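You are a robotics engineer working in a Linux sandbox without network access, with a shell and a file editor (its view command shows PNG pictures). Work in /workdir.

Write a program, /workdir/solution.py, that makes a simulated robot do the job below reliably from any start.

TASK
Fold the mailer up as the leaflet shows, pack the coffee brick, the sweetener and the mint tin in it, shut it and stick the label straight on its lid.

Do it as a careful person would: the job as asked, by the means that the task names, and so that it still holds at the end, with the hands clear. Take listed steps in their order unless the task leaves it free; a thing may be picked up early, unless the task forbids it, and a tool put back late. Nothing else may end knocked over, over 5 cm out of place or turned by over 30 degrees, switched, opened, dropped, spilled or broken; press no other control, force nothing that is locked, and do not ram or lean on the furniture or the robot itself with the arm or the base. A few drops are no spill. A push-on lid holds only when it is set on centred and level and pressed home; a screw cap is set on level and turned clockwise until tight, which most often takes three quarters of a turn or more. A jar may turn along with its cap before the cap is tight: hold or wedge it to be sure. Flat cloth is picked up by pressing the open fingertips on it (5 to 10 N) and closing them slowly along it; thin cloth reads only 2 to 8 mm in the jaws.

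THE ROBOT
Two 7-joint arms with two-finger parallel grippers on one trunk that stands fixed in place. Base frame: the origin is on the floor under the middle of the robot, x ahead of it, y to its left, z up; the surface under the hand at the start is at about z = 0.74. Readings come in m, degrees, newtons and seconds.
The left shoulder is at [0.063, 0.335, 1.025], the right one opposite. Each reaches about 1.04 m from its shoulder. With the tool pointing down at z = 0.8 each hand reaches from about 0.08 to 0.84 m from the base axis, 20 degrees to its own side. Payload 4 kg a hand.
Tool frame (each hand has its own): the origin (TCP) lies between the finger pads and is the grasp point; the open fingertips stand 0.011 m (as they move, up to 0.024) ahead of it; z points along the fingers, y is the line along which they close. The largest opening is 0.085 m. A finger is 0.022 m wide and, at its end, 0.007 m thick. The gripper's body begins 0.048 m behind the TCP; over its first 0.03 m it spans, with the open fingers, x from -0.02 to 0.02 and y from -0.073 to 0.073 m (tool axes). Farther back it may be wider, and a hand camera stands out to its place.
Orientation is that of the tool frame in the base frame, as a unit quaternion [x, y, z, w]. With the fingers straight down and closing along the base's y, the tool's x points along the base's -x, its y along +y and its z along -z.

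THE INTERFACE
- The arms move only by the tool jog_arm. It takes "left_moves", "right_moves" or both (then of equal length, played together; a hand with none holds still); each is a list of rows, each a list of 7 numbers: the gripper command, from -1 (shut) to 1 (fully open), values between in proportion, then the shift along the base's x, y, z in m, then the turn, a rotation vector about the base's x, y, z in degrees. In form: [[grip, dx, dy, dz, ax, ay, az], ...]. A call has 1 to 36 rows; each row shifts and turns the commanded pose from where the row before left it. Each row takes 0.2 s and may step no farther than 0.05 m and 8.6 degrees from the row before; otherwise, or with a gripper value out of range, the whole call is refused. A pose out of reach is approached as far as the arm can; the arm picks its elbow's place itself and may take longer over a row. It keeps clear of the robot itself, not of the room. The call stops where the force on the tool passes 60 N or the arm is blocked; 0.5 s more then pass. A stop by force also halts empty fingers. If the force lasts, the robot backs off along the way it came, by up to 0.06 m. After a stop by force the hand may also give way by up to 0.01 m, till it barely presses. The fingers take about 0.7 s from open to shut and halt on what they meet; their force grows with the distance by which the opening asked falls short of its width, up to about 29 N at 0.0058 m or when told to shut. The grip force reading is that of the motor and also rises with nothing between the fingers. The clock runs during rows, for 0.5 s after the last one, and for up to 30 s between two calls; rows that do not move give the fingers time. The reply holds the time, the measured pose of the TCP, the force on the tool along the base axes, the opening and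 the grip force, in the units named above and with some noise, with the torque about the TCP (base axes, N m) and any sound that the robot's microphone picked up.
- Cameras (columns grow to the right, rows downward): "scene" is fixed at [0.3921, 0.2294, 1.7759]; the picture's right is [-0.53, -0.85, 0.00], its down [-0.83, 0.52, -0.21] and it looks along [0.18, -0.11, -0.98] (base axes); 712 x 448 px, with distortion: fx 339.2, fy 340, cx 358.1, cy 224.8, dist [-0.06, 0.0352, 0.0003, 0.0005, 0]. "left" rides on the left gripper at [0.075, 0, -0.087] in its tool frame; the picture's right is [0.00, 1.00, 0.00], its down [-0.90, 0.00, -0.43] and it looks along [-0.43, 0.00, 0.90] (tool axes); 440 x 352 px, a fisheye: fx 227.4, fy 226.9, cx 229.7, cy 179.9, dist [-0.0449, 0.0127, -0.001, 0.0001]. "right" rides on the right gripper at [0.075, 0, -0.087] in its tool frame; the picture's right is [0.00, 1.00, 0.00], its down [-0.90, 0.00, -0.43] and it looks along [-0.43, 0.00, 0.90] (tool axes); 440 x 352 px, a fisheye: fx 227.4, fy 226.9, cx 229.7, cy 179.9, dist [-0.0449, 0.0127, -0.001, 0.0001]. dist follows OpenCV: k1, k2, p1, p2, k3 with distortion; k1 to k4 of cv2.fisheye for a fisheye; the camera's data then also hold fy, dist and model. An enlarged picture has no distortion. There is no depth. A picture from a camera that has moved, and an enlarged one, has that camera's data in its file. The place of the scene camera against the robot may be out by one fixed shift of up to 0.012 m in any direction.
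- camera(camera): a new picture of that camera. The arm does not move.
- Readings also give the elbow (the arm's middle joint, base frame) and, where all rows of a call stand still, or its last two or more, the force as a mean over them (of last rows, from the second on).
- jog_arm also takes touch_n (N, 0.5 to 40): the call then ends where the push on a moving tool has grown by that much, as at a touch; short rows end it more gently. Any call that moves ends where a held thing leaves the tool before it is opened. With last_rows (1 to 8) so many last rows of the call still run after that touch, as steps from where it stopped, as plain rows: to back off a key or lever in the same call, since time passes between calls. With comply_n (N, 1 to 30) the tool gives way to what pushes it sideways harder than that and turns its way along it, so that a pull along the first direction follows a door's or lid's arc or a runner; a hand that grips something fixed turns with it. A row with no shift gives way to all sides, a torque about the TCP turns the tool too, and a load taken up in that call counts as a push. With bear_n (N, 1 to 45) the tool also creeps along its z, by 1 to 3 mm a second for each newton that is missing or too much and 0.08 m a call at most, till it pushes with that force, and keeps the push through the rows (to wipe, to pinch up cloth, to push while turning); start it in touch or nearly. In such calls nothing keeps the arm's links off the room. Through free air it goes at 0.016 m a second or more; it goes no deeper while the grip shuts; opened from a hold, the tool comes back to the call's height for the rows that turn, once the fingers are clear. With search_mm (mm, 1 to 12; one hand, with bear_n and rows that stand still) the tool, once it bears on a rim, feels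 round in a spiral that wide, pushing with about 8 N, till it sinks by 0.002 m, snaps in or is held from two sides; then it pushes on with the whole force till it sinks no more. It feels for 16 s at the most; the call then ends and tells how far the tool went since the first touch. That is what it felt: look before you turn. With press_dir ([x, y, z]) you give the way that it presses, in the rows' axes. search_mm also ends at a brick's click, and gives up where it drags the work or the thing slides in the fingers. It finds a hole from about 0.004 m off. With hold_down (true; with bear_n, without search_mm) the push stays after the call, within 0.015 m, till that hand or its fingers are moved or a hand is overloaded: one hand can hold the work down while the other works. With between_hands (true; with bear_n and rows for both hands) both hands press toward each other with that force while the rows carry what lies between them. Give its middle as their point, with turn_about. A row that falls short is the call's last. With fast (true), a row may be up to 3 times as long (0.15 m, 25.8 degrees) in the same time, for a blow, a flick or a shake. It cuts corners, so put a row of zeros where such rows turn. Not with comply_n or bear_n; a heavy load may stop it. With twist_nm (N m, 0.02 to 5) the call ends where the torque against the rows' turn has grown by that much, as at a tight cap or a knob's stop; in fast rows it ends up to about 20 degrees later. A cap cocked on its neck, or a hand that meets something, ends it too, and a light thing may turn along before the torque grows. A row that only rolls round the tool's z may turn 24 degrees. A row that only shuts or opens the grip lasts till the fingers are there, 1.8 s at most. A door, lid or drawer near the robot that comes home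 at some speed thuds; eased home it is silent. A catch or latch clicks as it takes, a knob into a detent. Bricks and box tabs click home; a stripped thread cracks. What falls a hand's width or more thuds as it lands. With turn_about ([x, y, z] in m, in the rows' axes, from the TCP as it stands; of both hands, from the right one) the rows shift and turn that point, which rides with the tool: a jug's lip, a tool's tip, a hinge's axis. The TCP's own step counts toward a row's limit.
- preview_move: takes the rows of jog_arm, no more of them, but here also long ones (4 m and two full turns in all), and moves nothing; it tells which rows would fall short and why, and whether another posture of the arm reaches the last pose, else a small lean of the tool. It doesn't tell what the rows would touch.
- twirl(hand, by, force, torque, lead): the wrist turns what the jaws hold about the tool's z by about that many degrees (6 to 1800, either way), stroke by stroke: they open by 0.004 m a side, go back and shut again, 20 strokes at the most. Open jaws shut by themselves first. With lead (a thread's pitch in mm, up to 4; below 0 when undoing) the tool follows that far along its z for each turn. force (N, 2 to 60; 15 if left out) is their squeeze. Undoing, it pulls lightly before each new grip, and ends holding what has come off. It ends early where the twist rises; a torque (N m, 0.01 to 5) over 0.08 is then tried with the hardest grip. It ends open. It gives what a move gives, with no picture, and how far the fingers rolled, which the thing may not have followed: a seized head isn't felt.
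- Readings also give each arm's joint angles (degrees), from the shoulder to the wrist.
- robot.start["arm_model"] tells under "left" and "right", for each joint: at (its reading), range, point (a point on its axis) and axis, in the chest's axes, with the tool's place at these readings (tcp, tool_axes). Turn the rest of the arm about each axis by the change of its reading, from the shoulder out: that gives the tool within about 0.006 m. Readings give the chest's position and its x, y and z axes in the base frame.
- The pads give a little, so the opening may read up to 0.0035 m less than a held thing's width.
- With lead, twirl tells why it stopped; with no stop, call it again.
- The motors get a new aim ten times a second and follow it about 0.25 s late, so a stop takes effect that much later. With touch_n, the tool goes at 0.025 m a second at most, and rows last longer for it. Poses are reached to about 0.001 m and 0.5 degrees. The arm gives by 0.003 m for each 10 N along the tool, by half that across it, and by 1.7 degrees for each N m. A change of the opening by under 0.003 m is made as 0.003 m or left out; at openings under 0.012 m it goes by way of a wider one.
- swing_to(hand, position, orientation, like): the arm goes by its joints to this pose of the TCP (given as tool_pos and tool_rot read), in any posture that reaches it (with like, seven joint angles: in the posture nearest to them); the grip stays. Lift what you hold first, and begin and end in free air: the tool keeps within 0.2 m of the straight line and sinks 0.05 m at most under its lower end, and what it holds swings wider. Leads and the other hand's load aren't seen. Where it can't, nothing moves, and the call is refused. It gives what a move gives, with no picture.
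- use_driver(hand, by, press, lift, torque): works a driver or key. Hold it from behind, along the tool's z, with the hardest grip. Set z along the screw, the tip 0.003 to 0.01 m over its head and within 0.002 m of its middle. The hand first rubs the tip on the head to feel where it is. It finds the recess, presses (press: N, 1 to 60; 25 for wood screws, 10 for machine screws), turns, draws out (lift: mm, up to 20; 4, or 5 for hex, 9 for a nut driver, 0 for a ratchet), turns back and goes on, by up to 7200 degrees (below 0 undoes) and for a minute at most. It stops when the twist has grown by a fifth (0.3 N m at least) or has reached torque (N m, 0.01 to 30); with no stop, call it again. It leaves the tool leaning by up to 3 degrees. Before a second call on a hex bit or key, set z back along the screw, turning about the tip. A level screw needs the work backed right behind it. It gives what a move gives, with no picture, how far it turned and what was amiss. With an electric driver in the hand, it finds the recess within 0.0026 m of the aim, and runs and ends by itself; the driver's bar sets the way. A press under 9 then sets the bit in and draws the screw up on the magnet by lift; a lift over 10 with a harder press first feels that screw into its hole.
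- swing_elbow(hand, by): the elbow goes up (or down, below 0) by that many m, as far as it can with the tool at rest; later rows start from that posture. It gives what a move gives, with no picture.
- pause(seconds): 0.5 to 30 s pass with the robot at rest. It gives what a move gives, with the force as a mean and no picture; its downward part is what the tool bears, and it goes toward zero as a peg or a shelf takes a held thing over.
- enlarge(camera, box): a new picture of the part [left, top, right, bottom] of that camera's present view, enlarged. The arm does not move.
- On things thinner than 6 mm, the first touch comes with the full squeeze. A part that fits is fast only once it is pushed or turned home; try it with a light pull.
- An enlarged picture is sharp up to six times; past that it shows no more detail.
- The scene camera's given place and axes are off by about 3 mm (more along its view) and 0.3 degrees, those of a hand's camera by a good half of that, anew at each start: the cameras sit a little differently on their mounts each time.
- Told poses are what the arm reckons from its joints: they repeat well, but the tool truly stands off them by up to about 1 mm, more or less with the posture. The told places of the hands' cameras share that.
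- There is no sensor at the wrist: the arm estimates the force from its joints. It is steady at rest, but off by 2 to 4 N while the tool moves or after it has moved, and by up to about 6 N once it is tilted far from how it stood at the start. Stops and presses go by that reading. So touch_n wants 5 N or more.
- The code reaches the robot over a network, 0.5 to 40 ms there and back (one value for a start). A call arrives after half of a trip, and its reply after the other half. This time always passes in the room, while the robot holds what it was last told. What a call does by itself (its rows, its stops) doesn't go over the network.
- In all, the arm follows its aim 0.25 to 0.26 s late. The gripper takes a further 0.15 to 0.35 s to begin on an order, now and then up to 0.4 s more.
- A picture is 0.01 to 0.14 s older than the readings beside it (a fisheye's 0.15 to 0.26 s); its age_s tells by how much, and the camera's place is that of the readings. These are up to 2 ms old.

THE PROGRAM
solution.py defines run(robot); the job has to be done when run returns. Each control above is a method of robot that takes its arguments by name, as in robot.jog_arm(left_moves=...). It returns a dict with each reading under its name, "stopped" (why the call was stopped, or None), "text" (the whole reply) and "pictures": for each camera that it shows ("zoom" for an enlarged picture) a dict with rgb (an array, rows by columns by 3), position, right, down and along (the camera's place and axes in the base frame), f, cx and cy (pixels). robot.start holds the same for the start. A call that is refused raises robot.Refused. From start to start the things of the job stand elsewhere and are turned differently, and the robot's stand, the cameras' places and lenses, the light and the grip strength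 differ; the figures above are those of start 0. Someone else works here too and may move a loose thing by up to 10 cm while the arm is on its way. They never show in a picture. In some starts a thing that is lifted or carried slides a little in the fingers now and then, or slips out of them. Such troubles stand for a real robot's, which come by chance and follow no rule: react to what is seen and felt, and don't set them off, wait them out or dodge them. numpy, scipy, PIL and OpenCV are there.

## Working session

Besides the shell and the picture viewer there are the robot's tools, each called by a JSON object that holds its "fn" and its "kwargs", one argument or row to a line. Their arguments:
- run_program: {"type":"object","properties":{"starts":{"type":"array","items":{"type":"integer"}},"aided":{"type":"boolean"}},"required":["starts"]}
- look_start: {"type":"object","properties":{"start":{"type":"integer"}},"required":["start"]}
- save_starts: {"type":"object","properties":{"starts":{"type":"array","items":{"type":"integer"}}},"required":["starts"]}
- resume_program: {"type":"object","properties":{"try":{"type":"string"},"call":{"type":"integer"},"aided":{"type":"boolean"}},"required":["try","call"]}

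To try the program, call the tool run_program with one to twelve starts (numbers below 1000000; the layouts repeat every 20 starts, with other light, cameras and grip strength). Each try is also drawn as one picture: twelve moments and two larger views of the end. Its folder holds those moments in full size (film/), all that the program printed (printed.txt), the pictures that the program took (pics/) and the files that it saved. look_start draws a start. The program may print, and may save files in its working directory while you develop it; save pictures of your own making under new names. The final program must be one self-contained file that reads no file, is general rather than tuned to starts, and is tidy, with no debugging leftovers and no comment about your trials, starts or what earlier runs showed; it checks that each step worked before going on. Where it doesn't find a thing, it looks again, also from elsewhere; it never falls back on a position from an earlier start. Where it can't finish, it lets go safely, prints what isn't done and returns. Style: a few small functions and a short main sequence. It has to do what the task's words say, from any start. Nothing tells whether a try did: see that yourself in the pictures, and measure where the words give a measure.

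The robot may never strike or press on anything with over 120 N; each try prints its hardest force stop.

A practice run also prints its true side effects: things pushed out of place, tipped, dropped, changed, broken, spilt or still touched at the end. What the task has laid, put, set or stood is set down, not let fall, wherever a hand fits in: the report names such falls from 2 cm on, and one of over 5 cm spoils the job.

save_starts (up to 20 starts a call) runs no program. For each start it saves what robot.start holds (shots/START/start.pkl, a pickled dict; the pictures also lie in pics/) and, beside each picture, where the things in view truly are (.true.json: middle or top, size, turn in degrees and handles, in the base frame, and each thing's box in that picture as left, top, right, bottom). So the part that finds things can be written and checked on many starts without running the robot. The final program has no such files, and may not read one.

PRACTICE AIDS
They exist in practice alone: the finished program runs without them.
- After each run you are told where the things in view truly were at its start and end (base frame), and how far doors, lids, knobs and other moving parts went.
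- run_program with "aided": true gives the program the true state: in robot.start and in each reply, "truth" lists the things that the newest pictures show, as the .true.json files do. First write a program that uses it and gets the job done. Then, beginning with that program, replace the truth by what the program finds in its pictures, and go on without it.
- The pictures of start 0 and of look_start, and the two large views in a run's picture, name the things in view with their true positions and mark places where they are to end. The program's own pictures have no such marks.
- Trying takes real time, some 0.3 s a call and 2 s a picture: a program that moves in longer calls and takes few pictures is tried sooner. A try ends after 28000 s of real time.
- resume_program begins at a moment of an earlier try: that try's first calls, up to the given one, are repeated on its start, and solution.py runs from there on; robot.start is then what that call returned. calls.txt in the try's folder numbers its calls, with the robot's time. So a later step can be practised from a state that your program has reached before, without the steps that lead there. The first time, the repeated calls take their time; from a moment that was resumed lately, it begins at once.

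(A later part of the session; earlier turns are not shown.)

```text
truly, at the start (base frame, m): mailer middle [0.513, 0.11, 0.741], turned -106.0 degrees; coffee brick middle [0.446, 0.427, 0.751], turned -35.0 degrees; mailer inside top [0.517, 0.109, 0.743], turned -106.0 degrees; sweetener middle [0.729, 0.345, 0.75], turned -164.0 degrees; mint tin middle [0.746, 0.262, 0.75], turned 165.0 degrees; label middle [0.672, -0.302, 0.815], turned -76.0 degrees; mailer left front ear middle [0.454, 0.263, 0.741], turned to -0.0 degrees (shut 90.0, open 0.0); mailer left wall top middle [0.562, 0.279, 0.741], turned to 0.0 degrees (shut 90.0, open 0.0); mailer left outer wall middle [0.552, 0.243, 0.741], turned to 0.0 degrees (shut 90.0, open 0.0); mailer left inner wall middle [0.573, 0.315, 0.741], turned to 0.0 degrees (shut 90.0, open 0.0); mailer right wall top middle [0.465, -0.059, 0.741], turned to 0.0 degrees (shut 90.0, open 0.0); mailer right inner wall middle [0.454, -0.095, 0.741], turned to 0.0 degrees (shut 90.0, open 0.0); mailer right outer wall middle [0.475, -0.022, 0.741], turned to 0.0 degrees (shut 90.0, open 0.0); mailer front wall middle [0.417, 0.138, 0.741], turned to 0.0 degrees (shut 90.0, open 0.0); mailer right front ear middle [0.382, 0.013, 0.741], turned to -0.0 degrees (shut 90.0, open 0.0); mailer right back ear middle [0.573, -0.043, 0.741], turned to 0.0 degrees (shut 90.0, open 0.0)
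truly, at the end (base frame, m): mailer middle [0.511, 0.032, 0.741], turned -90.0 degrees; label middle [0.518, 0.03, 0.81], turned -91.0 degrees; purple coffee capsule middle [0.445, -0.42, 0.762], turned -90.0 degrees; green coffee capsule middle [0.445, -0.505, 0.762], turned 71.0 degrees; green coffee capsule middle [0.53, -0.42, 0.762], turned -23.0 degrees; purple coffee capsule middle [0.53, -0.505, 0.762], turned 4.0 degrees; mailer left wall top middle [0.512, 0.132, 0.811], turned to 78.6 degrees (shut 90.0, open 0.0); spacer sleeve middle [0.455, -0.59, 0.756], turned -90.0 degrees; mailer left outer wall middle [0.512, 0.135, 0.776], turned to 89.7 degrees (shut 90.0, open 0.0); mailer left inner wall middle [0.512, 0.128, 0.778], turned to 100.7 degrees (shut 90.0, open 0.0); mailer left lid wing middle [0.512, 0.124, 0.782], turned to 89.2 degrees (shut 90.0, open 0.0); tower knob middle [0.455, -0.66, 0.761], turned -90.0 degrees; pod tier middle [0.66, -0.45, 0.755], turned -90.0 degrees; mailer right wall top middle [0.511, -0.068, 0.811], turned to 86.2 degrees (shut 90.0, open 0.0); label feeder middle [0.704, -0.294, 0.777], turned -76.0 degrees; mailer right outer wall middle [0.511, -0.072, 0.776], turned to 89.6 degrees (shut 90.0, open 0.0)
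truly, parts that move: mailer left front ear turns from 90 (shut) to 0 (open) degrees: -0 at the start, -21.9 to 172 on the way, 89.6 at the end; mailer left wall top turns from 90 (shut) to 0 (open) degrees: 0 at the start, -0.8 to 79.4 on the way, 78.6 at the end; mailer left outer wall turns from 90 (shut) to 0 (open) degrees: 0 at the start, -12.3 to 90.4 on the way, 89.7 at the end; mailer left inner wall turns from 90 (shut) to 0 (open) degrees: 0 at the start, 0 to 122.9 on the way, 100.7 at the end; mailer right wall top turns from 90 (shut) to 0 (open) degrees: 0 at the start, 0 to 89.7 on the way, 86.2 at the end; mailer right inner wall turns from 90 (shut) to 0 (open) degrees: 0 at the start, -0.1 to 122.5 on the way, 93.1 at the end; mailer right outer wall turns from 90 (shut) to 0 (open) degrees: 0 at the start, 0 to 90.4 on the way, 89.6 at the end; mailer front wall turns from 90 (shut) to 0 (open) degrees: 0 at the start, 0 to 97.5 on the way, 89.3 at the end

start 143: the program ran to its end; ended at 652 s after 314 calls; force stops 0; side effects: none; picture: runs/110_start143/film.png
truly, at the start (base frame, m): mailer middle [0.381, 0.104, 0.741], turned -130.0 degrees; coffee brick middle [0.311, 0.345, 0.751], turned 108.0 degrees; mailer inside top [0.384, 0.102, 0.743], turned -130.0 degrees; sweetener middle [0.412, 0.373, 0.75], turned -45.0 degrees; mint tin middle [0.686, 0.294, 0.75], turned -86.0 degrees; label middle [0.481, -0.273, 0.815], turned -75.0 degrees; mailer lid middle [0.534, -0.025, 0.741], turned to -0.0 degrees (shut 90.0, open 0.0); mailer tuck flap middle [0.608, -0.086, 0.741], turned to -0.0 degrees (shut 90.0, open 0.0); mailer right lid wing middle [0.459, -0.116, 0.741], turned to 0.0 degrees (shut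 90.0, open 0.0); label feeder middle [0.516, -0.264, 0.777], turned -75.0 degrees; mailer back wall middle [0.458, 0.039, 0.741], turned to -0.0 degrees (shut 90.0, open 0.0); mailer left lid wing middle [0.611, 0.065, 0.741], turned to 0.0 degrees (shut 90.0, open 0.0); mailer right back ear middle [0.374, -0.059, 0.741], turned to 0.0 degrees (shut 90.0, open 0.0); mailer left back ear middle [0.541, 0.14, 0.741], turned to 0.0 degrees (shut 90.0, open 0.0); mailer right outer wall middle [0.292, -0.001, 0.741], turned to 0.0 degrees (shut 90.0, open 0.0); mailer left front ear middle [0.388, 0.268, 0.741], turned to -0.0 degrees (shut 90.0, open 0.0)
truly, at the end (base frame, m): label middle [0.508, 0.023, 0.81], turned -92.0 degrees; green coffee capsule middle [0.43, -0.42, 0.762], turned -23.0 degrees; purple coffee capsule middle [0.345, -0.42, 0.762], turned -90.0 degrees; label feeder middle [0.492, -0.264, 0.777], turned -59.0 degrees; purple coffee capsule middle [0.43, -0.505, 0.762], turned 4.0 degrees; green coffee capsule middle [0.345, -0.505, 0.762], turned 71.0 degrees; pod tier middle [0.56, -0.45, 0.755], turned -90.0 degrees; spacer sleeve middle [0.355, -0.59, 0.756], turned -90.0 degrees; mailer left wall top middle [0.51, 0.13, 0.81], turned to 92.2 degrees (shut 90.0, open 0.0); mailer left outer wall middle [0.51, 0.133, 0.776], turned to 89.6 degrees (shut 90.0, open 0.0); mailer left lid wing middle [0.511, 0.122, 0.782], turned to 89.2 degrees (shut 90.0, open 0.0); mailer left inner wall middle [0.51, 0.126, 0.776], turned to 87.2 degrees (shut 90.0, open 0.0); pod tower base middle [0.495, -0.625, 0.799], turned -90.0 degrees; tower knob middle [0.355, -0.66, 0.761], turned -90.0 degrees; mailer right wall top middle [0.507, -0.071,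 0.811], turned to 83.2 degrees (shut 90.0, open 0.0); mailer right outer wall middle [0.507, -0.074, 0.776], turned to 89.6 degrees (shut 90.0, open 0.0)
truly, parts that move: mailer lid turns from 90 (shut) to 0 (open) degrees: -0 at the start, -1.3 to 91.5 on the way, 91.5 at the end; mailer tuck flap turns from 90 (shut) to 0 (open) degrees: -0 at the start, -9.7 to 101.7 on the way, 88.1 at the end; mailer right lid wing turns from 90 (shut) to 0 (open) degrees: 0 at the start, -1.3 to 103.2 on the way, 89.2 at the end; mailer back wall turns from 90 (shut) to 0 (open) degrees: -0 at the start, -0.1 to 147.5 on the way, 90.5 at the end; mailer left lid wing turns from 90 (shut) to 0 (open) degrees: 0 at the start, -1.4 to 101.7 on the way, 89.2 at the end; mailer right back ear turns from 90 (shut) to 0 (open) degrees: 0 at the start, -22.8 to 105.6 on the way, 89.6 at the end; mailer left back ear turns from 90 (shut) to 0 (open) degrees: 0 at the start, -22.8 to 106.7 on the way, 89.6 at the end; mailer right outer wall turns from 90 (shut) to 0 (open) degrees: 0 at the start, 0 to 90.4 on the way, 89.6 at the end

start 144: the program ran to its end; ended at 797 s after 388 calls; force stops 0; side effects: none; picture: runs/110_start144/film.png
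truly, at the start (base frame, m): mailer middle [0.69, 0.043, 0.741], turned 96.0 degrees; coffee brick middle [0.426, 0.239, 0.751], turned -91.0 degrees; mailer inside top [0.686, 0.042, 0.743], turned 96.0 degrees; sweetener middle [0.532, 0.262, 0.75], turned -139.0 degrees; mint tin middle [0.791, 0.345, 0.75], turned 158.0 degrees; label middle [0.537, -0.317, 0.815], turned -98.0 degrees; mailer right lid wing middle [0.477, 0.139, 0.741], turned to 0.0 degrees (shut 90.0, open 0.0); mailer right back ear middle [0.577, 0.162, 0.741], turned to 0.0 degrees (shut 90.0, open 0.0); mailer right inner wall middle [0.668, 0.255, 0.741], turned to 0.0 degrees (shut 90.0, open 0.0); mailer right wall top middle [0.672, 0.218, 0.741], turned to 0.0 degrees (shut 90.0, open 0.0); mailer left lid wing middle [0.501, -0.095, 0.741], turned to 0.0 degrees (shut 90.0, open 0.0); mailer right outer wall middle [0.675, 0.18, 0.741], turned to 0.0 degrees (shut 90.0, open 0.0); mailer lid middle [0.49, 0.022, 0.741], turned to 0.0 degrees (shut 90.0, open 0.0); mailer tuck flap middle [0.395, 0.012, 0.741], turned to -0.0 degrees (shut 90.0, open 0.0); mailer back wall middle [0.589, 0.032, 0.741], turned to -0.0 degrees (shut 90.0, open 0.0); mailer left back ear middle [0.604, -0.097, 0.741], turned to 0.0 degrees (shut 90.0, open 0.0)
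truly, at the end (base frame, m): label middle [0.51, 0.037, 0.81], turned -91.0 degrees; purple coffee capsule middle [0.445, -0.47, 0.762], turned -90.0 degrees; green coffee capsule middle [0.53, -0.47, 0.762], turned -23.0 degrees; label feeder middle [0.572, -0.322, 0.777], turned -98.0 degrees; green coffee capsule middle [0.445, -0.555, 0.762], turned 71.0 degrees; mailer left wall top middle [0.51, 0.138, 0.81], turned to 92.0 degrees (shut 90.0, open 0.0); purple coffee capsule middle [0.53, -0.555, 0.762], turned 4.0 degrees; mailer left outer wall middle [0.51, 0.141, 0.776], turned to 89.6 degrees (shut 90.0, open 0.0); mailer left lid wing middle [0.51, 0.13, 0.782], turned to 89.2 degrees (shut 90.0, open 0.0); spacer sleeve middle [0.455, -0.64, 0.756], turned -90.0 degrees; mailer right wall top middle [0.511, -0.063, 0.811], turned to 89.3 degrees (shut 90.0, open 0.0); pod tier middle [0.66, -0.5, 0.755], turned -90.0 degrees; mailer right outer wall middle [0.511, -0.066, 0.776], turned to 89.6 degrees (shut 90.0, open 0.0); mailer lid middle [0.511, 0.037, 0.808], turned to 91.4 degrees (shut 90.0, open 0.0); mailer right lid wing middle [0.512, -0.055, 0.782], turned to 89.2 degrees (shut 90.0, open 0.0); mailer right inner wall middle [0.511, -0.059, 0.777], turned to 90.1 degrees (shut 90.0, open 0.0)
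truly, parts that move: mailer right lid wing turns from 90 (shut) to 0 (open) degrees: 0 at the start, -1.3 to 96.2 on the way, 89.2 at the end; mailer right back ear turns from 90 (shut) to 0 (open) degrees: 0 at the start, -20.1 to 111.9 on the way, 89.6 at the end; mailer right inner wall turns from 90 (shut) to 0 (open) degrees: 0 at the start, 0 to 122.2 on the way, 90.1 at the end; mailer right wall top turns from 90 (shut) to 0 (open) degrees: 0 at the start, 0 to 93.9 on the way, 89.3 at the end; mailer left lid wing turns from 90 (shut) to 0 (open) degrees: 0 at the start, -1.4 to 104.6 on the way, 89.2 at the end; mailer right outer wall turns from 90 (shut) to 0 (open) degrees: 0 at the start, 0 to 90.4 on the way, 89.6 at the end; mailer lid turns from 90 (shut) to 0 (open) degrees: 0 at the start, -1.4 to 91.5 on the way, 91.4 at the end; mailer tuck flap turns from 90 (shut) to 0 (open) degrees: -0 at the start, -9.1 to 96.8 on the way, 88.1 at the end

start 145: the program ran to its end; ended at 680 s after 320 calls; force stops 0; side effects: none; picture: runs/110_start145/film.png
truly, at the start (base frame, m): mailer middle [0.403, 0.038, 0.741], turned -93.0 degrees; coffee brick middle [0.56, 0.287, 0.751], turned -100.0 degrees; mailer inside top [0.407, 0.038, 0.743], turned -93.0 degrees; sweetener middle [0.299, 0.313, 0.75], turned 70.0 degrees; mint tin middle [0.685, 0.244, 0.75], turned 115.0 degrees; label middle [0.489, -0.303, 0.815], turned -69.0 degrees; mailer right back ear middle [0.496, -0.096, 0.741], turned to 0.0 degrees (shut 90.0, open 0.0); mailer right outer wall middle [0.396, -0.1, 0.741], turned to 0.0 degrees (shut 90.0, open 0.0); mailer right wall top middle [0.395, -0.137, 0.741], turned to 0.0 degrees (shut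 90.0, open 0.0); mailer back wall middle [0.504, 0.033, 0.741], turned to -0.0 degrees (shut 90.0, open 0.0); mailer right inner wall middle [0.393, -0.175, 0.741], turned to 0.0 degrees (shut 90.0, open 0.0); mailer right lid wing middle [0.599, -0.089, 0.741], turned to 0.0 degrees (shut 90.0, open 0.0); mailer right front ear middle [0.297, -0.087, 0.741], turned to -0.0 degrees (shut 90.0, open 0.0); mailer lid middle [0.603, 0.029, 0.741], turned to 0.0 degrees (shut 90.0, open 0.0); mailer left inner wall middle [0.413, 0.251, 0.741], turned to 0.0 degrees (shut 90.0, open 0.0); mailer front wall middle [0.302, 0.043, 0.741], turned to 0.0 degrees (shut 90.0, open 0.0)
truly, at the end (base frame, m): label middle [0.515, 0.028, 0.81], turned -90.0 degrees; green coffee capsule middle [0.43, -0.42, 0.762], turned -23.0 degrees; purple coffee capsule middle [0.345, -0.42, 0.762], turned -90.0 degrees; purple coffee capsule middle [0.43, -0.505, 0.762], turned 4.0 degrees; label feeder middle [0.522, -0.291, 0.777], turned -69.0 degrees; green coffee capsule middle [0.345, -0.505, 0.762], turned 71.0 degrees; pod tier middle [0.56, -0.45, 0.755], turned -90.0 degrees; spacer sleeve middle [0.355, -0.59, 0.756], turned -90.0 degrees; mailer left wall top middle [0.51, 0.132, 0.81], turned to 91.5 degrees (shut 90.0, open 0.0); mailer left outer wall middle [0.51, 0.136, 0.776], turned to 89.6 degrees (shut 90.0, open 0.0); mailer left lid wing middle [0.511, 0.124, 0.782], turned to 89.2 degrees (shut 90.0, open 0.0); mailer left inner wall middle [0.51, 0.128, 0.776], turned to 87.9 degrees (shut 90.0, open 0.0); pod tower base middle [0.495, -0.625, 0.799], turned -90.0 degrees; tower knob middle [0.355, -0.66, 0.761], turned -90.0 degrees; mailer right wall top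 middle [0.511, -0.068, 0.811], turned to 86.3 degrees (shut 90.0, open 0.0); mailer right outer wall middle [0.511, -0.071, 0.776], turned to 89.6 degrees (shut 90.0, open 0.0)
truly, parts that move: mailer right back ear turns from 90 (shut) to 0 (open) degrees: 0 at the start, -21.7 to 106.8 on the way, 89.6 at the end; mailer right outer wall turns from 90 (shut) to 0 (open) degrees: 0 at the start, 0 to 90.4 on the way, 89.6 at the end; mailer right wall top turns from 90 (shut) to 0 (open) degrees: 0 at the start, 0 to 89.7 on the way, 86.3 at the end; mailer back wall turns from 90 (shut) to 0 (open) degrees: -0 at the start, -0.1 to 147 on the way, 90.5 at the end; mailer right inner wall turns from 90 (shut) to 0 (open) degrees: 0 at the start, -0.1 to 120.4 on the way, 93.1 at the end; mailer right lid wing turns from 90 (shut) to 0 (open) degrees: 0 at the start, -1.4 to 100.4 on the way, 89.2 at the end; mailer right front ear turns from 90 (shut) to 0 (open) degrees: -0 at the start, -30.6 to 163.6 on the way, 89.6 at the end; mailer lid turns from 90 (shut) to 0 (open) degrees: 0 at the start, -1.3 to 91.5 on the way, 91.5 at the end

start 152: the program ran to its end; ended at 647 s after 313 calls; force stops 0; side effects: none; picture: runs/110_start152/film.png
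truly, at the start (base frame, m): mailer middle [0.539, 0.102, 0.741], turned -83.0 degrees; coffee brick middle [0.475, 0.421, 0.751], turned 156.0 degrees; mailer inside top [0.543, 0.102, 0.743], turned -83.0 degrees; sweetener middle [0.729, 0.353, 0.75], turned -139.0 degrees; mint tin middle [0.823, 0.343, 0.75], turned -29.0 degrees; label middle [0.71, -0.226, 0.815], turned -93.0 degrees; mailer left inner wall middle [0.513, 0.313, 0.741], turned to 0.0 degrees (shut 90.0, open 0.0); mailer right front ear middle [0.455, -0.039, 0.741], turned to -0.0 degrees (shut 90.0, open 0.0); mailer left wall top middle [0.518, 0.276, 0.741], turned to 0.0 degrees (shut 90.0, open 0.0); mailer front wall middle [0.439, 0.09, 0.741], turned to 0.0 degrees (shut 90.0, open 0.0); mailer left outer wall middle [0.522, 0.239, 0.741], turned to 0.0 degrees (shut 90.0, open 0.0); mailer right outer wall middle [0.555, -0.035, 0.741], turned to 0.0 degrees (shut 90.0, open 0.0); mailer right wall top middle [0.56, -0.073, 0.741], turned to 0.0 degrees (shut 90.0, open 0.0); mailer left back ear middle [0.622, 0.243, 0.741], turned to 0.0 degrees (shut 90.0, open 0.0); mailer left front ear middle [0.424, 0.219, 0.741], turned to -0.0 degrees (shut 90.0, open 0.0); mailer right inner wall middle [0.564, -0.11, 0.741], turned to 0.0 degrees (shut 90.0, open 0.0)
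truly, at the end (base frame, m): mailer middle [0.51, 0.032, 0.741], turned -90.0 degrees; label middle [0.511, 0.03, 0.81], turned -91.0 degrees; purple coffee capsule middle [0.495, -0.42, 0.762], turned -90.0 degrees; green coffee capsule middle [0.495, -0.505, 0.762], turned 71.0 degrees; green coffee capsule middle [0.58, -0.42, 0.762], turned -23.0 degrees; purple coffee capsule middle [0.58, -0.505, 0.762], turned 4.0 degrees; mailer left wall top middle [0.51, 0.133, 0.811], turned to 84.1 degrees (shut 90.0, open 0.0); spacer sleeve middle [0.505, -0.59, 0.756], turned -90.0 degrees; mailer left outer wall middle [0.51, 0.136, 0.776], turned to 89.6 degrees (shut 90.0, open 0.0); mailer left lid wing middle [0.511, 0.125, 0.782], turned to 89.2 degrees (shut 90.0, open 0.0); mailer left inner wall middle [0.51, 0.129, 0.777], turned to 95.3 degrees (shut 90.0, open 0.0); tower knob middle [0.505, -0.66, 0.761], turned -90.0 degrees; mailer right wall top middle [0.509, -0.068, 0.81], turned to 90.5 degrees (shut 90.0, open 0.0); mailer right outer wall middle [0.509, -0.071, 0.776], turned to 89.6 degrees (shut 90.0, open 0.0); mailer right lid wing middle [0.51, -0.06, 0.782], turned to 89.2 degrees (shut 90.0, open 0.0); mailer right inner wall middle [0.509, -0.064, 0.776], turned to 88.9 degrees (shut 90.0, open 0.0)
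truly, parts that move: mailer left inner wall turns from 90 (shut) to 0 (open) degrees: 0 at the start, 0 to 122.4 on the way, 95.3 at the end; mailer right front ear turns from 90 (shut) to 0 (open) degrees: -0 at the start, -28.9 to 158 on the way, 89.6 at the end; mailer left wall top turns from 90 (shut) to 0 (open) degrees: 0 at the start, -0.7 to 86 on the way, 84.1 at the end; mailer front wall turns from 90 (shut) to 0 (open) degrees: 0 at the start, 0 to 102 on the way, 89.4 at the end; mailer left outer wall turns from 90 (shut) to 0 (open) degrees: 0 at the start, -8.2 to 90.4 on the way, 89.6 at the end; mailer right outer wall turns from 90 (shut) to 0 (open) degrees: 0 at the start, 0 to 90.4 on the way, 89.6 at the end; mailer right wall top turns from 90 (shut) to 0 (open) degrees: 0 at the start, 0 to 94 on the way, 90.5 at the end; mailer left back ear turns from 90 (shut) to 0 (open) degrees: 0 at the start, -23.5 to 106.3 on the way, 89.6 at the end

start 154: the program ran to its end; ended at 670 s after 318 calls; force stops 0; side effects: none; picture: runs/110_start154/film.png
truly, at the start (base frame, m): mailer middle [0.535, -0.013, 0.741], turned -98.0 degrees; coffee brick middle [0.692, 0.211, 0.751], turned 171.0 degrees; mailer inside top [0.538, -0.013, 0.743], turned -98.0 degrees; sweetener middle [0.598, 0.31, 0.75], turned -71.0 degrees; mint tin middle [0.791, 0.166, 0.75], turned -62.0 degrees; label middle [0.656, -0.392, 0.815], turned -70.0 degrees; mailer right inner wall middle [0.506, -0.224, 0.741], turned to 0.0 degrees (shut 90.0, open 0.0); mailer right wall top middle [0.511, -0.187, 0.741], turned to 0.0 degrees (shut 90.0, open 0.0); mailer right outer wall middle [0.516, -0.149, 0.741], turned to 0.0 degrees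 (shut 90.0, open 0.0); mailer right front ear middle [0.418, -0.128, 0.741], turned to -0.0 degrees (shut 90.0, open 0.0); mailer right back ear middle [0.616, -0.155, 0.741], turned to 0.0 degrees (shut 90.0, open 0.0); mailer left inner wall middle [0.563, 0.199, 0.741], turned to 0.0 degrees (shut 90.0, open 0.0); mailer left wall top middle [0.558, 0.162, 0.741], turned to 0.0 degrees (shut 90.0, open 0.0); mailer left front ear middle [0.453, 0.129, 0.741], turned to -0.0 degrees (shut 90.0, open 0.0); mailer left outer wall middle [0.553, 0.124, 0.741], turned to 0.0 degrees (shut 90.0, open 0.0); label feeder middle [0.689, -0.38, 0.777], turned -70.0 degrees
truly, at the end (base frame, m): label middle [0.514, 0.033, 0.81], turned -90.0 degrees; purple coffee capsule middle [0.495, -0.52, 0.762], turned -90.0 degrees; mailer left wall top middle [0.51, 0.132, 0.81], turned to 91.8 degrees (shut 90.0, open 0.0); green coffee capsule middle [0.58, -0.52, 0.762], turned -23.0 degrees; green coffee capsule middle [0.495, -0.605, 0.762], turned 71.0 degrees; mailer left outer wall middle [0.51, 0.135, 0.776], turned to 89.6 degrees (shut 90.0, open 0.0); mailer left lid wing middle [0.51, 0.124, 0.782], turned to 89.3 degrees (shut 90.0, open 0.0); mailer left inner wall middle [0.51, 0.128, 0.776], turned to 87.6 degrees (shut 90.0, open 0.0); label feeder middle [0.689, -0.38, 0.777], turned -70.0 degrees; purple coffee capsule middle [0.58, -0.605, 0.762], turned 4.0 degrees; mailer right wall top middle [0.51, -0.068, 0.81], turned to 90.5 degrees (shut 90.0, open 0.0); mailer right outer wall middle [0.51, -0.072, 0.776], turned to 89.6 degrees (shut 90.0, open 0.0); mailer right lid wing middle [0.51, -0.06, 0.782], turned to 89.2 degrees (shut 90.0, open 0.0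); spacer sleeve middle [0.505, -0.69, 0.756], turned -90.0 degrees; mailer lid middle [0.51, 0.032, 0.808], turned to 91.5 degrees (shut 90.0, open 0.0); mailer front wall middle [0.443, 0.032, 0.776], turned to 89.4 degrees (shut 90.0, open 0.0)
truly, parts that move: mailer right inner wall turns from 90 (shut) to 0 (open) degrees: 0 at the start, 0 to 122.9 on the way, 88.9 at the end; mailer right wall top turns from 90 (shut) to 0 (open) degrees: 0 at the start, 0 to 93.5 on the way, 90.5 at the end; mailer right outer wall turns from 90 (shut) to 0 (open) degrees: 0 at the start, 0 to 90.4 on the way, 89.6 at the end; mailer right front ear turns from 90 (shut) to 0 (open) degrees: -0 at the start, -29.2 to 159.1 on the way, 89.6 at the end; mailer right back ear turns from 90 (shut) to 0 (open) degrees: 0 at the start, -22.1 to 103.2 on the way, 89.6 at the end; mailer left inner wall turns from 90 (shut) to 0 (open) degrees: 0 at the start, 0 to 123 on the way, 87.6 at the end; mailer left wall top turns from 90 (shut) to 0 (open) degrees: 0 at the start, -0.7 to 94.1 on the way, 91.8 at the end; mailer left front ear turns from 90 (shut) to 0 (open) degrees: -0 at the start, -29.2 to 167.4 on the way, 89.6 at the end
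```

```bash
cd /workdir && ls runs/110_start136 && tail -32 runs/110_start136/calls.txt | cut -c1-260; ls runs/110_start136/pics | grep png | tail -12
```

```text
calls.txt
film
film.png
pics
printed.txt
solution.py
318 631.0 s swing_elbow
319 639.0 s jog_arm
320 645.4 s jog_arm
321 646.7 s jog_arm
322 648.1 s jog_arm
323 648.3 s enlarge
324 648.4 s camera
325 648.5 s camera
326 650.2 s jog_arm
327 650.5 s enlarge
328 650.5 s camera
329 651.9 s jog_arm
330 656.4 s swing_to
331 656.7 s enlarge
332 656.7 s camera
333 658.9 s jog_arm
334 660.4 s jog_arm
335 661.5 s jog_arm
336 663.0 s jog_arm
337 664.5 s jog_arm
338 667.8 s swing_to
339 669.0 s swing_elbow
340 669.2 s enlarge
341 669.3 s camera
342 669.3 s camera
343 671.1 s jog_arm
344 672.6 s jog_arm
345 674.6 s jog_arm
346 677.7 s swing_to
347 683.9 s jog_arm
348 686.0 s swing_to
349 688.1 s jog_arm
357_left.png
358_right.png
365_zoom.png
366_left.png
367_right.png
369_zoom.png
370_right.png
374_zoom.png
375_right.png
383_zoom.png
384_left.png
385_right.png
```

```bash
cd /workdir && tail -75 runs/110_start139/calls.txt | cut -c1-110; ls runs/110_start139/pics | grep png | tail -40 | tr '\n' ' '
```

```text
287 546.9 s enlarge
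288 546.9 s camera
289 547.0 s camera
290 550.9 s jog_arm
291 551.2 s enlarge
292 551.2 s camera
293 551.3 s camera
294 554.6 s jog_arm
295 559.3 s jog_arm
296 561.6 s jog_arm
297 563.7 s swing_elbow
298 563.9 s enlarge
299 564.0 s camera
300 564.0 s camera
301 565.4 s jog_arm
302 566.7 s jog_arm
303 568.2 s jog_arm
304 576.7 s jog_arm
305 577.6 s jog_arm
306 577.8 s enlarge
307 577.9 s camera
308 577.9 s camera
309 579.8 s jog_arm
310 585.2 s jog_arm
311 586.7 s jog_arm
312 589.0 s swing_to
313 591.3 s jog_arm
314 593.3 s swing_to
315 593.5 s enlarge
316 593.6 s camera
317 593.6 s camera
318 594.6 s jog_arm
319 596.9 s jog_arm
320 598.3 s swing_elbow
321 598.5 s enlarge
322 598.6 s camera
323 598.6 s camera
324 600.0 s jog_arm
325 601.3 s jog_arm
326 602.0 s jog_arm
327 610.5 s jog_arm
328 611.4 s jog_arm
329 611.6 s enlarge
330 611.7 s camera
331 611.8 s camera
332 613.7 s jog_arm
333 619.3 s jog_arm
334 621.6 s jog_arm
335 623.2 s swing_to
336 625.6 s jog_arm
337 627.3 s swing_to
338 627.6 s enlarge
339 627.6 s camera
340 627.7 s camera
341 628.6 s jog_arm
342 630.9 s jog_arm
343 632.3 s swing_elbow
344 632.5 s enlarge
345 632.6 s camera
346 632.6 s camera
347 634.0 s jog_arm
348 635.3 s jog_arm
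349 636.0 s jog_arm
350 644.5 s jog_arm
351 645.4 s jog_arm
352 645.6 s enlarge
353 645.7 s camera
354 645.7 s camera
355 648.2 s jog_arm
356 653.9 s jog_arm
357 655.5 s jog_arm
358 656.3 s swing_to
359 658.8 s jog_arm
360 660.5 s swing_to
361 662.0 s jog_arm
306_right.png 308_zoom.png 309_left.png 310_right.png 311_scene.png 312_left.png 314_left.png 317_zoom.png 318_left.png 319_right.png 325_zoom.png 326_left.png 327_right.png 329_zoom.png 330_left.png 331_right.png 337_zoom.png 338_left.png 339_right.png 345_zoom.png 346_left.png 347_right.png 355_zoom.png 356_left.png 357_right.png 361_zoom.png 362_left.png 363_right.png 369_zoom.png 370_left.png 371_right.png 379_zoom.png 380_left.png 381_right.png 385_zoom.png 386_left.png 387_right.png 393_zoom.png 394_left.png 395_right.png 
```

```bash
cd /workdir && cat mont.py; P=runs/110_start136/pics; python3 mont.py 3 520 $P/369_zoom.png $P/370_right.png $P/374_zoom.png $P/375_right.png $P/383_zoom.png $P/384_left.png $P/385_right.png runs/110_start136/film/$(ls runs/110_start136/film | tail -3 | head -1) && cp /tmp/a.png /tmp/b.png; ls runs/110_start136/film; P=runs/110_start139/pics; python3 mont.py 3 520 $P/337_zoom.png $P/338_left.png $P/339_right.png $P/345_zoom.png $P/346_left.png $P/347_right.png $P/393_zoom.png $P/394_left.png $P/395_right.png
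```

```text
import sys
from PIL import Image, ImageDraw
import os
def mont(files,out,cols=2,w=712,label=True):
    ims=[Image.open(f).convert('RGB') for f in files]
    ims=[im.resize((w,int(im.size[1]*w/im.size[0])),Image.LANCZOS) for im in ims]
    h=max(im.size[1] for im in ims)
    W=Image.new('RGB',(w*cols,h*((len(ims)+cols-1)//cols)))
    for j,im in enumerate(ims):
        if label:
            d=ImageDraw.Draw(im); t=os.path.basename(files[j])[:-4]
            d.rectangle([0,0,7*len(t),12],fill=(0,0,0)); d.text((2,0),t,fill=(255,255,0))
        W.paste(im,((j%cols)*w,(j//cols)*h))
    W.save(out)
if __name__=='__main__':
    mont(sys.argv[3:],'/tmp/a.png',int(sys.argv[1]),int(sys.argv[2]))
00_0s.png
01_26s.png
02_69s.png
03_99s.png
04_142s.png
05_170s.png
06_260s.png
07_321s.png
08_427s.png
09_491s.png
10_620s.png
11_688s.png
```

View /tmp/b.png

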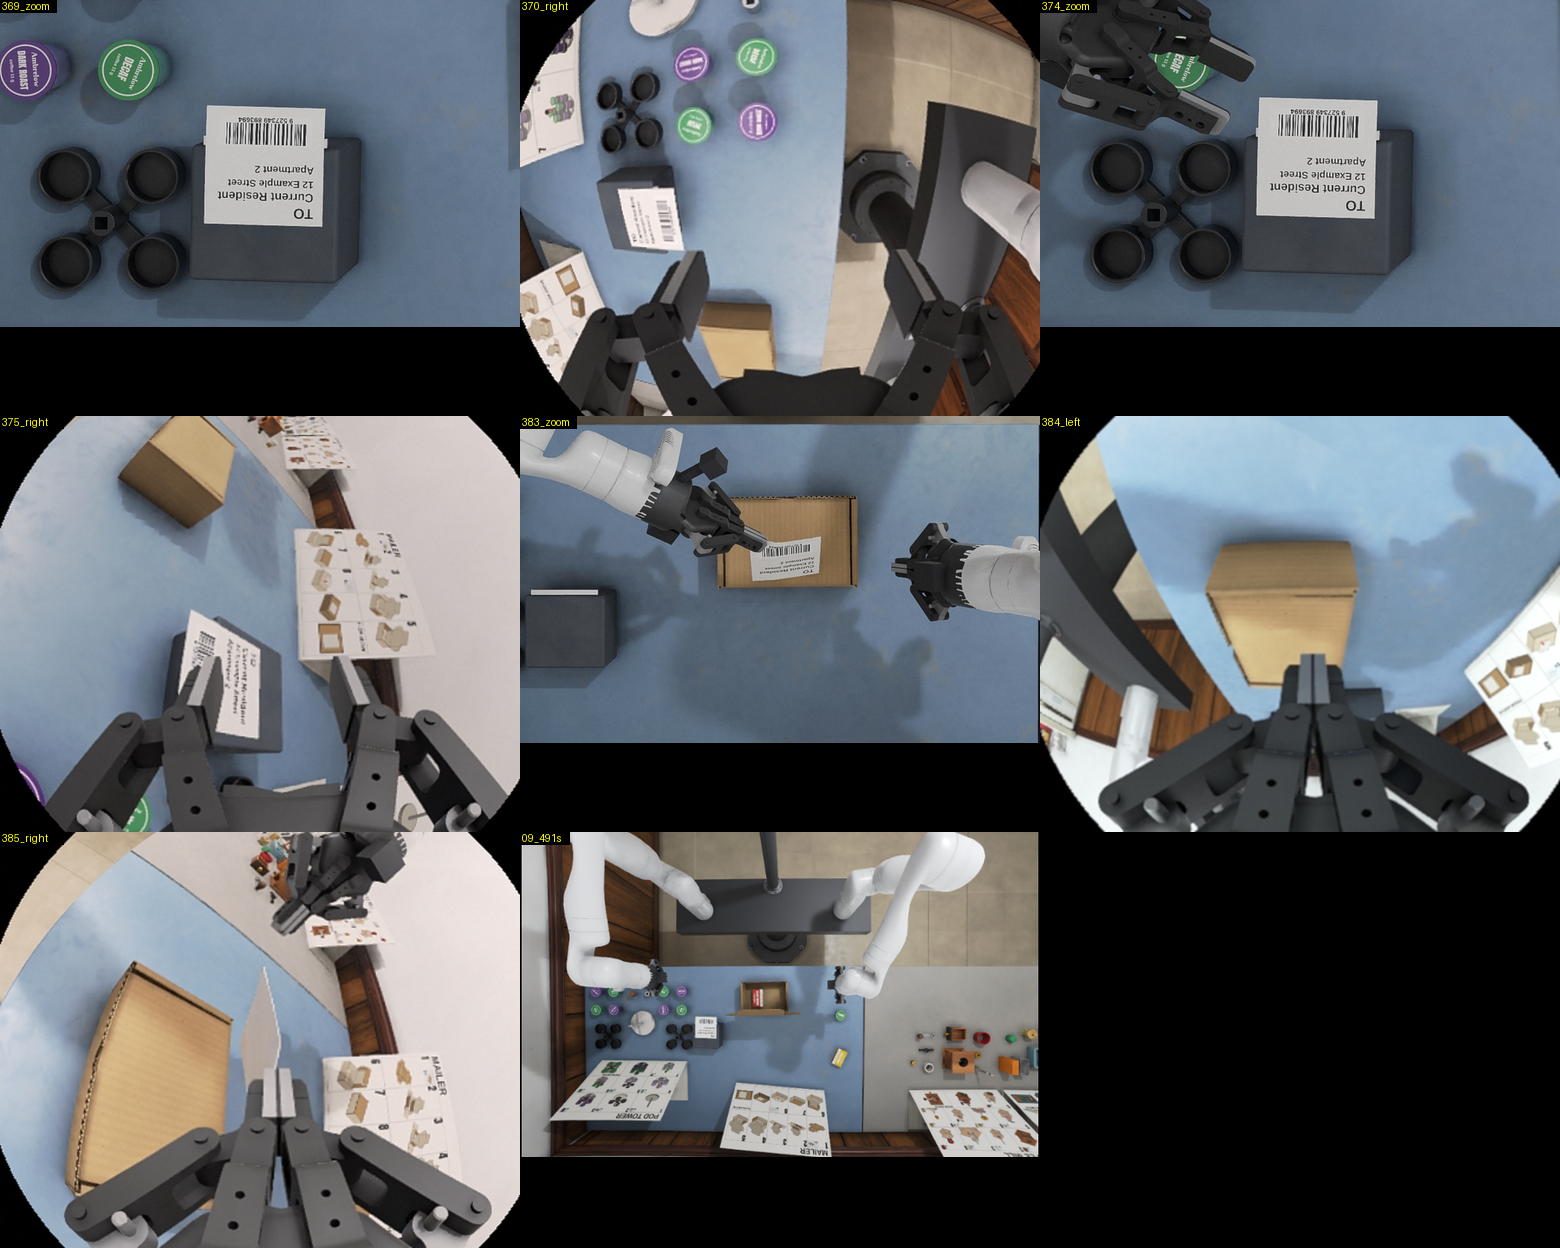

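View /tmp/a.png

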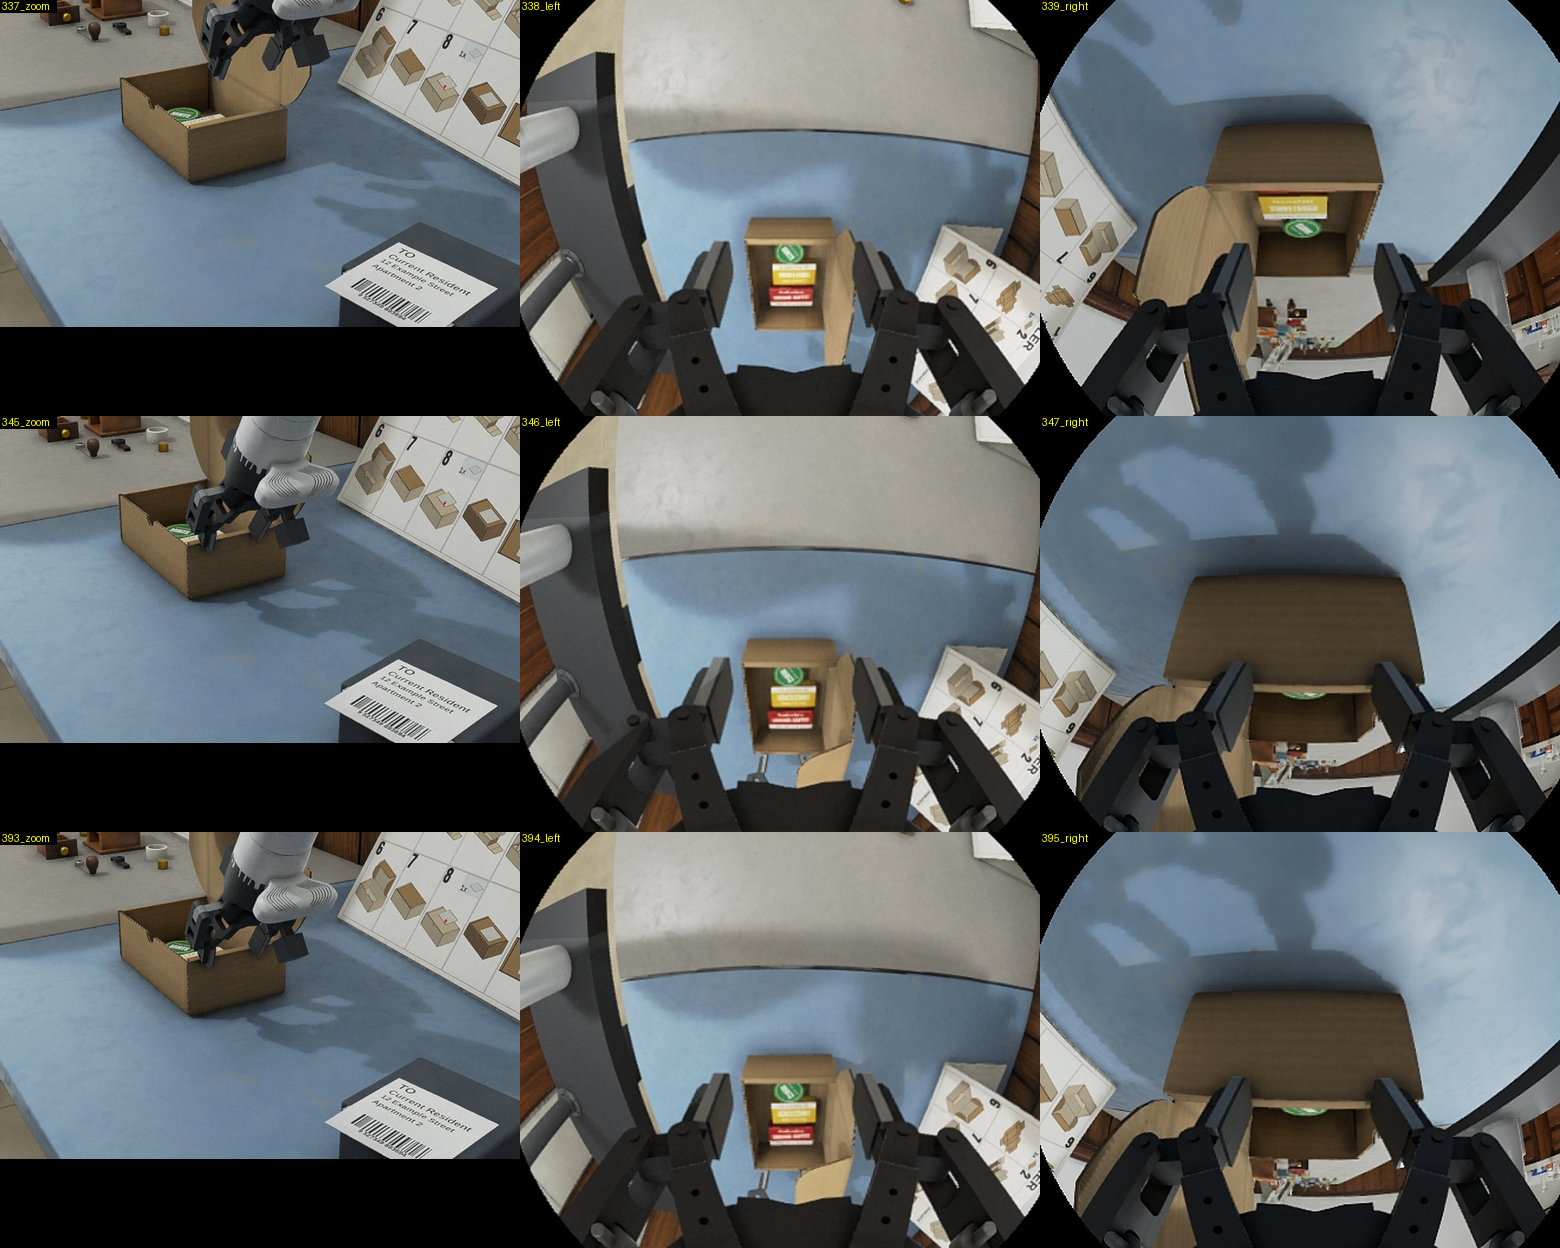

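```bash
cd /workdir && cat src/z_debug.py | head -90; for d in runs/104_start12[23678] runs/099_start11[0-2]; do echo "## $d"; awk '/^==/{s=$3} s~/take_label|lay_label/' $d/log.txt | cut -c1-230 | head -14; done | head -60
```

```text
# ================================================================ DEBUG LAYER
import pickle, os, traceback
from PIL import Image
np.set_printoptions(precision=1, suppress=True, linewidth=200)
LOG = open('log.txt', 'w')
def log(*a): LOG.write(' '.join(map(str, a)) + '\n'); LOG.flush()
S = dict(n=0, T={}, now={}, looks=0)
def f0(v): return ','.join('%.0f' % e for e in v)
def ab(n): return 'lid' if n == 'mailer lid' else ''.join(w[0] for w in n.split()[1:])
def note(r):
    t = r.get('truth')
    if t and r.get('pictures'):
        for x in (t if isinstance(t, list) else t['things']):
            o = S['T'].get(x['name'])
            if o and x['name'] in ('coffee brick', 'sweetener', 'mint tin', 'label feeder') and np.linalg.norm(np.subtract(o['centre'], x['centre'])) > 0.015:
                log('   MOVED', x['name'], f0(np.multiply(o['centre'], 1000)), '->', f0(np.multiply(x['centre'], 1000)), x['yaw'], x['tilt'])
            S['T'][x['name']] = x; S['now'][x['name']] = x
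def terr(f, name, m=360):
    t = S['T'].get(name)
    if t is None or f is None: return '%s: %s' % (name, f and f0((f.x, f.y, f.yaw)))
    return 'err %.1f,%.1f,%.1f' % (f.x - t['centre'][0] * 1000, f.y - t['centre'][1] * 1000, (f.yaw - t['yaw'] + m / 2) % m - m / 2)
def angles(): return ' '.join('%s=%.0f' % (ab(n), t['now']) for n, t in sorted(S['now'].items()) if 'now' in t and n.startswith('mailer') and abs(t['now']) > 2.5)
def hs(job, hands=None):
    return ' | '.join('%s %s e%s F%s o%.1f j%s' % (h.name[0], f0(h.where), f0((h.pose[:3] - h.aim[:3]) @ job.box.axes * h.mirror), f0(h.force), h.opening, f0(h.reading('joint angles'))) for h in hands or job.hands)
_call = Job.call
def call(job, control, **a):
    S['n'] += 1
    r = _call(job, control, **a); note(r)
    for l in r['text'].split('\n'):
        if ('out of reach' in l and not l.endswith('row 1')) or 'heard' in l: log('   TEXT #%d' % S['n'], l.replace('out of reach, approached as far as the arm can', 'SHORT').replace(' (1 is at the shoulder)', '')[:230])
    if r.get('stopped'): log('   STOP #%d' % S['n'], r['stopped'][:110])
    if control == 'swing_to': log('   swing #%d t=%.0f' % (S['n'], r['clock']), f0(r[a['hand'] + '_joint angles']))
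    return r
Job.call = call
_go = Job.go
def go(job, **o):
    hands = [h for h in job.hands if h.queue]
    _go(job, **o)
    if hands: log('    . #%d t=%.0f' % (S['n'], job.readings['clock']), hs(job, hands))
Job.go = go
_fit = fit_edges
def fit_edges(*a, **k):
    f, q = _fit(*a, **k); S['q'] = q; return f, q
_look = Job.look
def look(job, *a):
    S['now'] = {}
    try: return _look(job, *a)
    finally:
        S['looks'] += 1
        log('  look%d #%d t=%.0f' % (S['looks'], S['n'], job.readings['clock']), f0((job.box.x, job.box.y, job.box.yaw)), terr(job.box, 'mailer'), 'q=%.2f' % S['q'], angles())
        pickle.dump(dict(pics=[p.data for p in job.pictures], corr=[(c.x, c.y, c.yaw, c.scale) for c in job.correction], box=(job.box.x, job.box.y, job.box.yaw), edges=job.edges, T=S['T'], arms=[h.forearm() for h in job.hands]), open('look%02d.pkl' % S['looks'], 'wb'))
Job.look = look
_sees = Job.sees_past
def sees(job, *pts):
    r = _sees(job, *pts); log('  sees', r, *[' '.join('%.1f' % v for v in p.sample('card', job.box.to_base(pts))) + ' |' for p in job.pictures]); return r
Job.sees_past = sees
_cal = calibrate
def calibrate(job):
    _cal(job); a, b = job.correction; log('  calib', job.calibrated, f0((a.x - b.x, a.y - b.y)), '%.2f %.4f' % (a.yaw - b.yaw, a.scale), terr(job.box, 'mailer'))
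_fg = find_good
def find_good(p, name, area):
    f = _fg(p, name, area); log('  good', name, f and f0((f.x, f.y)), terr(f, name, 180)); return f
_fl = find_label
def find_label(job, *c):
    r = _fl(job, *c); log('  label', r, terr(job.label, 'label'), 'q=%.2f' % S['q']); return r
_fp = sight
def sight(job, name):
    p = _fp(job, name); t = S['T'].get(name)
    log('  sight #%d' % S['n'], name, f0(p), *(['true', f0(job.box.from_base(np.multiply(t['centre'], 1000) - TABLE) * job.left.mirror), t['yaw'], t['tilt']] if t else []))
    return p
FR = lambda f: f and (f.x, f.y, f.yaw, f.scale)
UF = lambda t: t and Frame(*t)
def save(job, k):
    pickle.dump(dict(n=S['n'], scene=job.scene.data, corr=list(map(FR, job.correction)), box=FR(job.box), label=FR(job.label), goods={k: FR(v) for k, v in job.goods.items()}, packed=list(job.packed), edges=job.edges, near=job.near, far=job.far, cal=job.calibrated, walls=[h.name for h in job.walls],
                     hands=[(h.gap, h.holds, h.queue, h.aim) for h in job.hands], T=S['T']), open('state%02d.pkl' % k, 'wb'))
def load(robot, path):
    d = pickle.load(open(path, 'rb'))
    robot.start['pictures'] = dict(scene=d['scene'])
    job = Job(robot)
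    job.correction = tuple(map(UF, d['corr'])); job.box = UF(d['box']); job.label = UF(d['label']); job.goods = {k: UF(v) for k, v in d['goods'].items()}
    job.packed = set(d.get('packed', ()))
    job.edges, job.near, job.far, job.calibrated = d['edges'], d['near'], d['far'], d['cal']; job.walls = {h for h in job.hands if h.name in d['walls']}
    for h, v in zip(job.hands, d['hands']): h.gap, h.holds, h.queue, h.aim = v
    S['n'], S['T'] = d['n'], d['T']
    return job
def run(robot):
    job = load(robot, RESUME % FIRST) if RESUME else Job(robot)
    if not RESUME: note(robot.start)
## runs/104_start122
== 26 take_label  #285 t=575
    . #286 t=577 r 412,-114,271 e0,-1,1 F-1,2,-1 o82.0 j5,6,16,103,-2,72,-79
  label True label: 611,-318,-100 q=1.47
    . #289 t=578 r 411,-113,270 e-0,-1,0 F-2,1,-1 o52.1 j6,6,16,103,-2,72,-80
   swing #290 t=583 -37,46,5,120,-85,75,-135
  label True label: 612,-318,-100 q=1.50
    . #293 t=586 r 374,67,88 e-0,0,0 F-1,1,-0 o52.1 j-36,58,3,114,-90,74,-129
    . #294 t=587 r 374,65,87 e-0,-1,-0 F-1,-1,-0 o0.3 j-36,58,4,114,-89,74,-129
    . #295 t=588 r 374,67,99 e0,0,1 F-2,2,-0 o0.3 j-36,56,3,114,-89,74,-130
    . #296 t=590 r 375,71,182 e-0,-0,0 F-1,1,-0 o0.3 j-34,43,5,113,-83,73,-150
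== 27 lay_label  #296 t=590
    . #297 t=591 l 150,30,170 e-0,-0,0 F-1,0,2 o0.0 j18,33,30,95,-48,70,-58
   swing #298 t=594 7,37,-5,133,-126,59,-132
  look38 #302 t=596 507,33,-90 mailer: 507,33,-90 q=1.75 
## runs/104_start123
== 26 take_label  #286 t=582
    . #287 t=584 r 411,-116,270 e1,-1,-0 F2,1,-0 o82.1 j22,6,34,104,-4,71,-77
  label True label: 483,-272,-75 q=1.40
    . #290 t=586 r 411,-116,271 e1,-1,1 F2,1,-0 o52.1 j22,6,34,104,-4,71,-77
   swing #291 t=590 -35,47,13,114,-60,89,-132
  label True label: 483,-272,-75 q=1.73
    . #294 t=592 r 336,-51,88 e-1,0,0 F3,-1,0 o52.1 j-33,59,11,109,-65,84,-127
    . #295 t=594 r 337,-53,87 e-0,-2,-0 F3,-6,0 o0.3 j-33,59,11,109,-64,85,-128
    . #296 t=595 r 338,-51,99 e0,-0,1 F2,-1,-1 o0.3 j-33,57,11,109,-65,85,-128
    . #297 t=596 r 336,-46,182 e0,0,1 F2,-1,0 o0.3 j-30,45,14,109,-62,89,-144
== 27 lay_label  #297 t=596
    . #298 t=597 l 151,31,170 e1,1,0 F1,0,-1 o0.0 j12,32,22,94,-44,67,-62
   swing #299 t=601 8,37,-4,133,-125,60,-133
  look38 #302 t=601 512,31,-89 mailer: 512,31,-89 q=1.82 
## runs/104_start126
== 26 take_label  #317 t=640
    . #318 t=643 r 411,-105,271 e-0,-1,1 F-0,-1,-2 o82.1 j29,6,42,103,-5,72,-76
  label True label: 677,-259,-128 q=1.37
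    . #321 t=646 r 412,-105,271 e1,-1,1 F-0,-0,-2 o52.1 j29,6,42,104,-5,72,-76
   swing #322 t=654 8,45,22,141,-146,83,-132
  label True label: 677,-259,-128 q=1.07
    . #326 t=657 r 293,133,87 e-0,1,-0 F-1,-2,-0 o52.1 j0,59,14,134,-148,87,-124
    . #327 t=658 r 292,132,87 e-1,-0,-1 F-1,-3,-1 o0.4 j1,59,15,134,-148,88,-125
    . #328 t=660 r 293,134,99 e-0,1,0 F1,-1,-2 o0.4 j1,57,15,135,-148,86,-125
    . #329 t=661 r 296,137,181 e-0,0,-0 F1,-3,-2 o0.4 j1,39,17,134,-139,68,-138
== 27 lay_label  #329 t=661
    . #330 t=662 l 151,30,170 e1,0,-0 F-0,0,1 o0.0 j16,33,27,94,-47,69,-59
   swing #331 t=664 8,36,-5,134,-128,60,-131
  look41 #334 t=664 509,30,-91 mailer: 509,30,-91 q=0.82 
## runs/104_start127
== 26 take_label  #288 t=611
    . #289 t=614 r 412,-114,270 e0,-1,0 F-2,2,0 o82.0 j21,6,33,103,-4,72,-77
  label True label: 609,-357,-65 q=1.40
    . #292 t=615 r 412,-113,270 e-0,-1,-0 F-2,2,0 o52.0 j21,6,33,103,-3,72,-77
   swing #293 t=620 -38,63,1,66,-53,102,-161
  label True label: 609,-356,-65 q=1.23
    . #296 t=622 r 426,83,87 e-0,0,-0 F-1,-1,1 o52.0 j-36,73,0,60,-55,99,-159
    . #297 t=624 r 429,81,87 e2,-2,-0 F2,-6,-1 o0.4 j-36,73,1,59,-54,99,-159
    . #298 t=625 r 426,83,98 e-0,-0,0 F-1,-1,-1 o0.4 j-36,72,0,60,-55,99,-160
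    . #299 t=627 r 425,88,182 e0,0,0 F-2,-1,-1 o0.4 j-35,64,1,59,-55,104,-171
== 27 lay_label  #299 t=627
    . #300 t=629 l 150,29,169 e0,-1,-1 F1,0,-0 o0.0 j15,33,26,94,-47,68,-60
   swing #301 t=634 8,36,-4,133,-126,60,-132
  look37 #304 t=634 510,33,-90 mailer: 510,33,-90 q=1.16 
```

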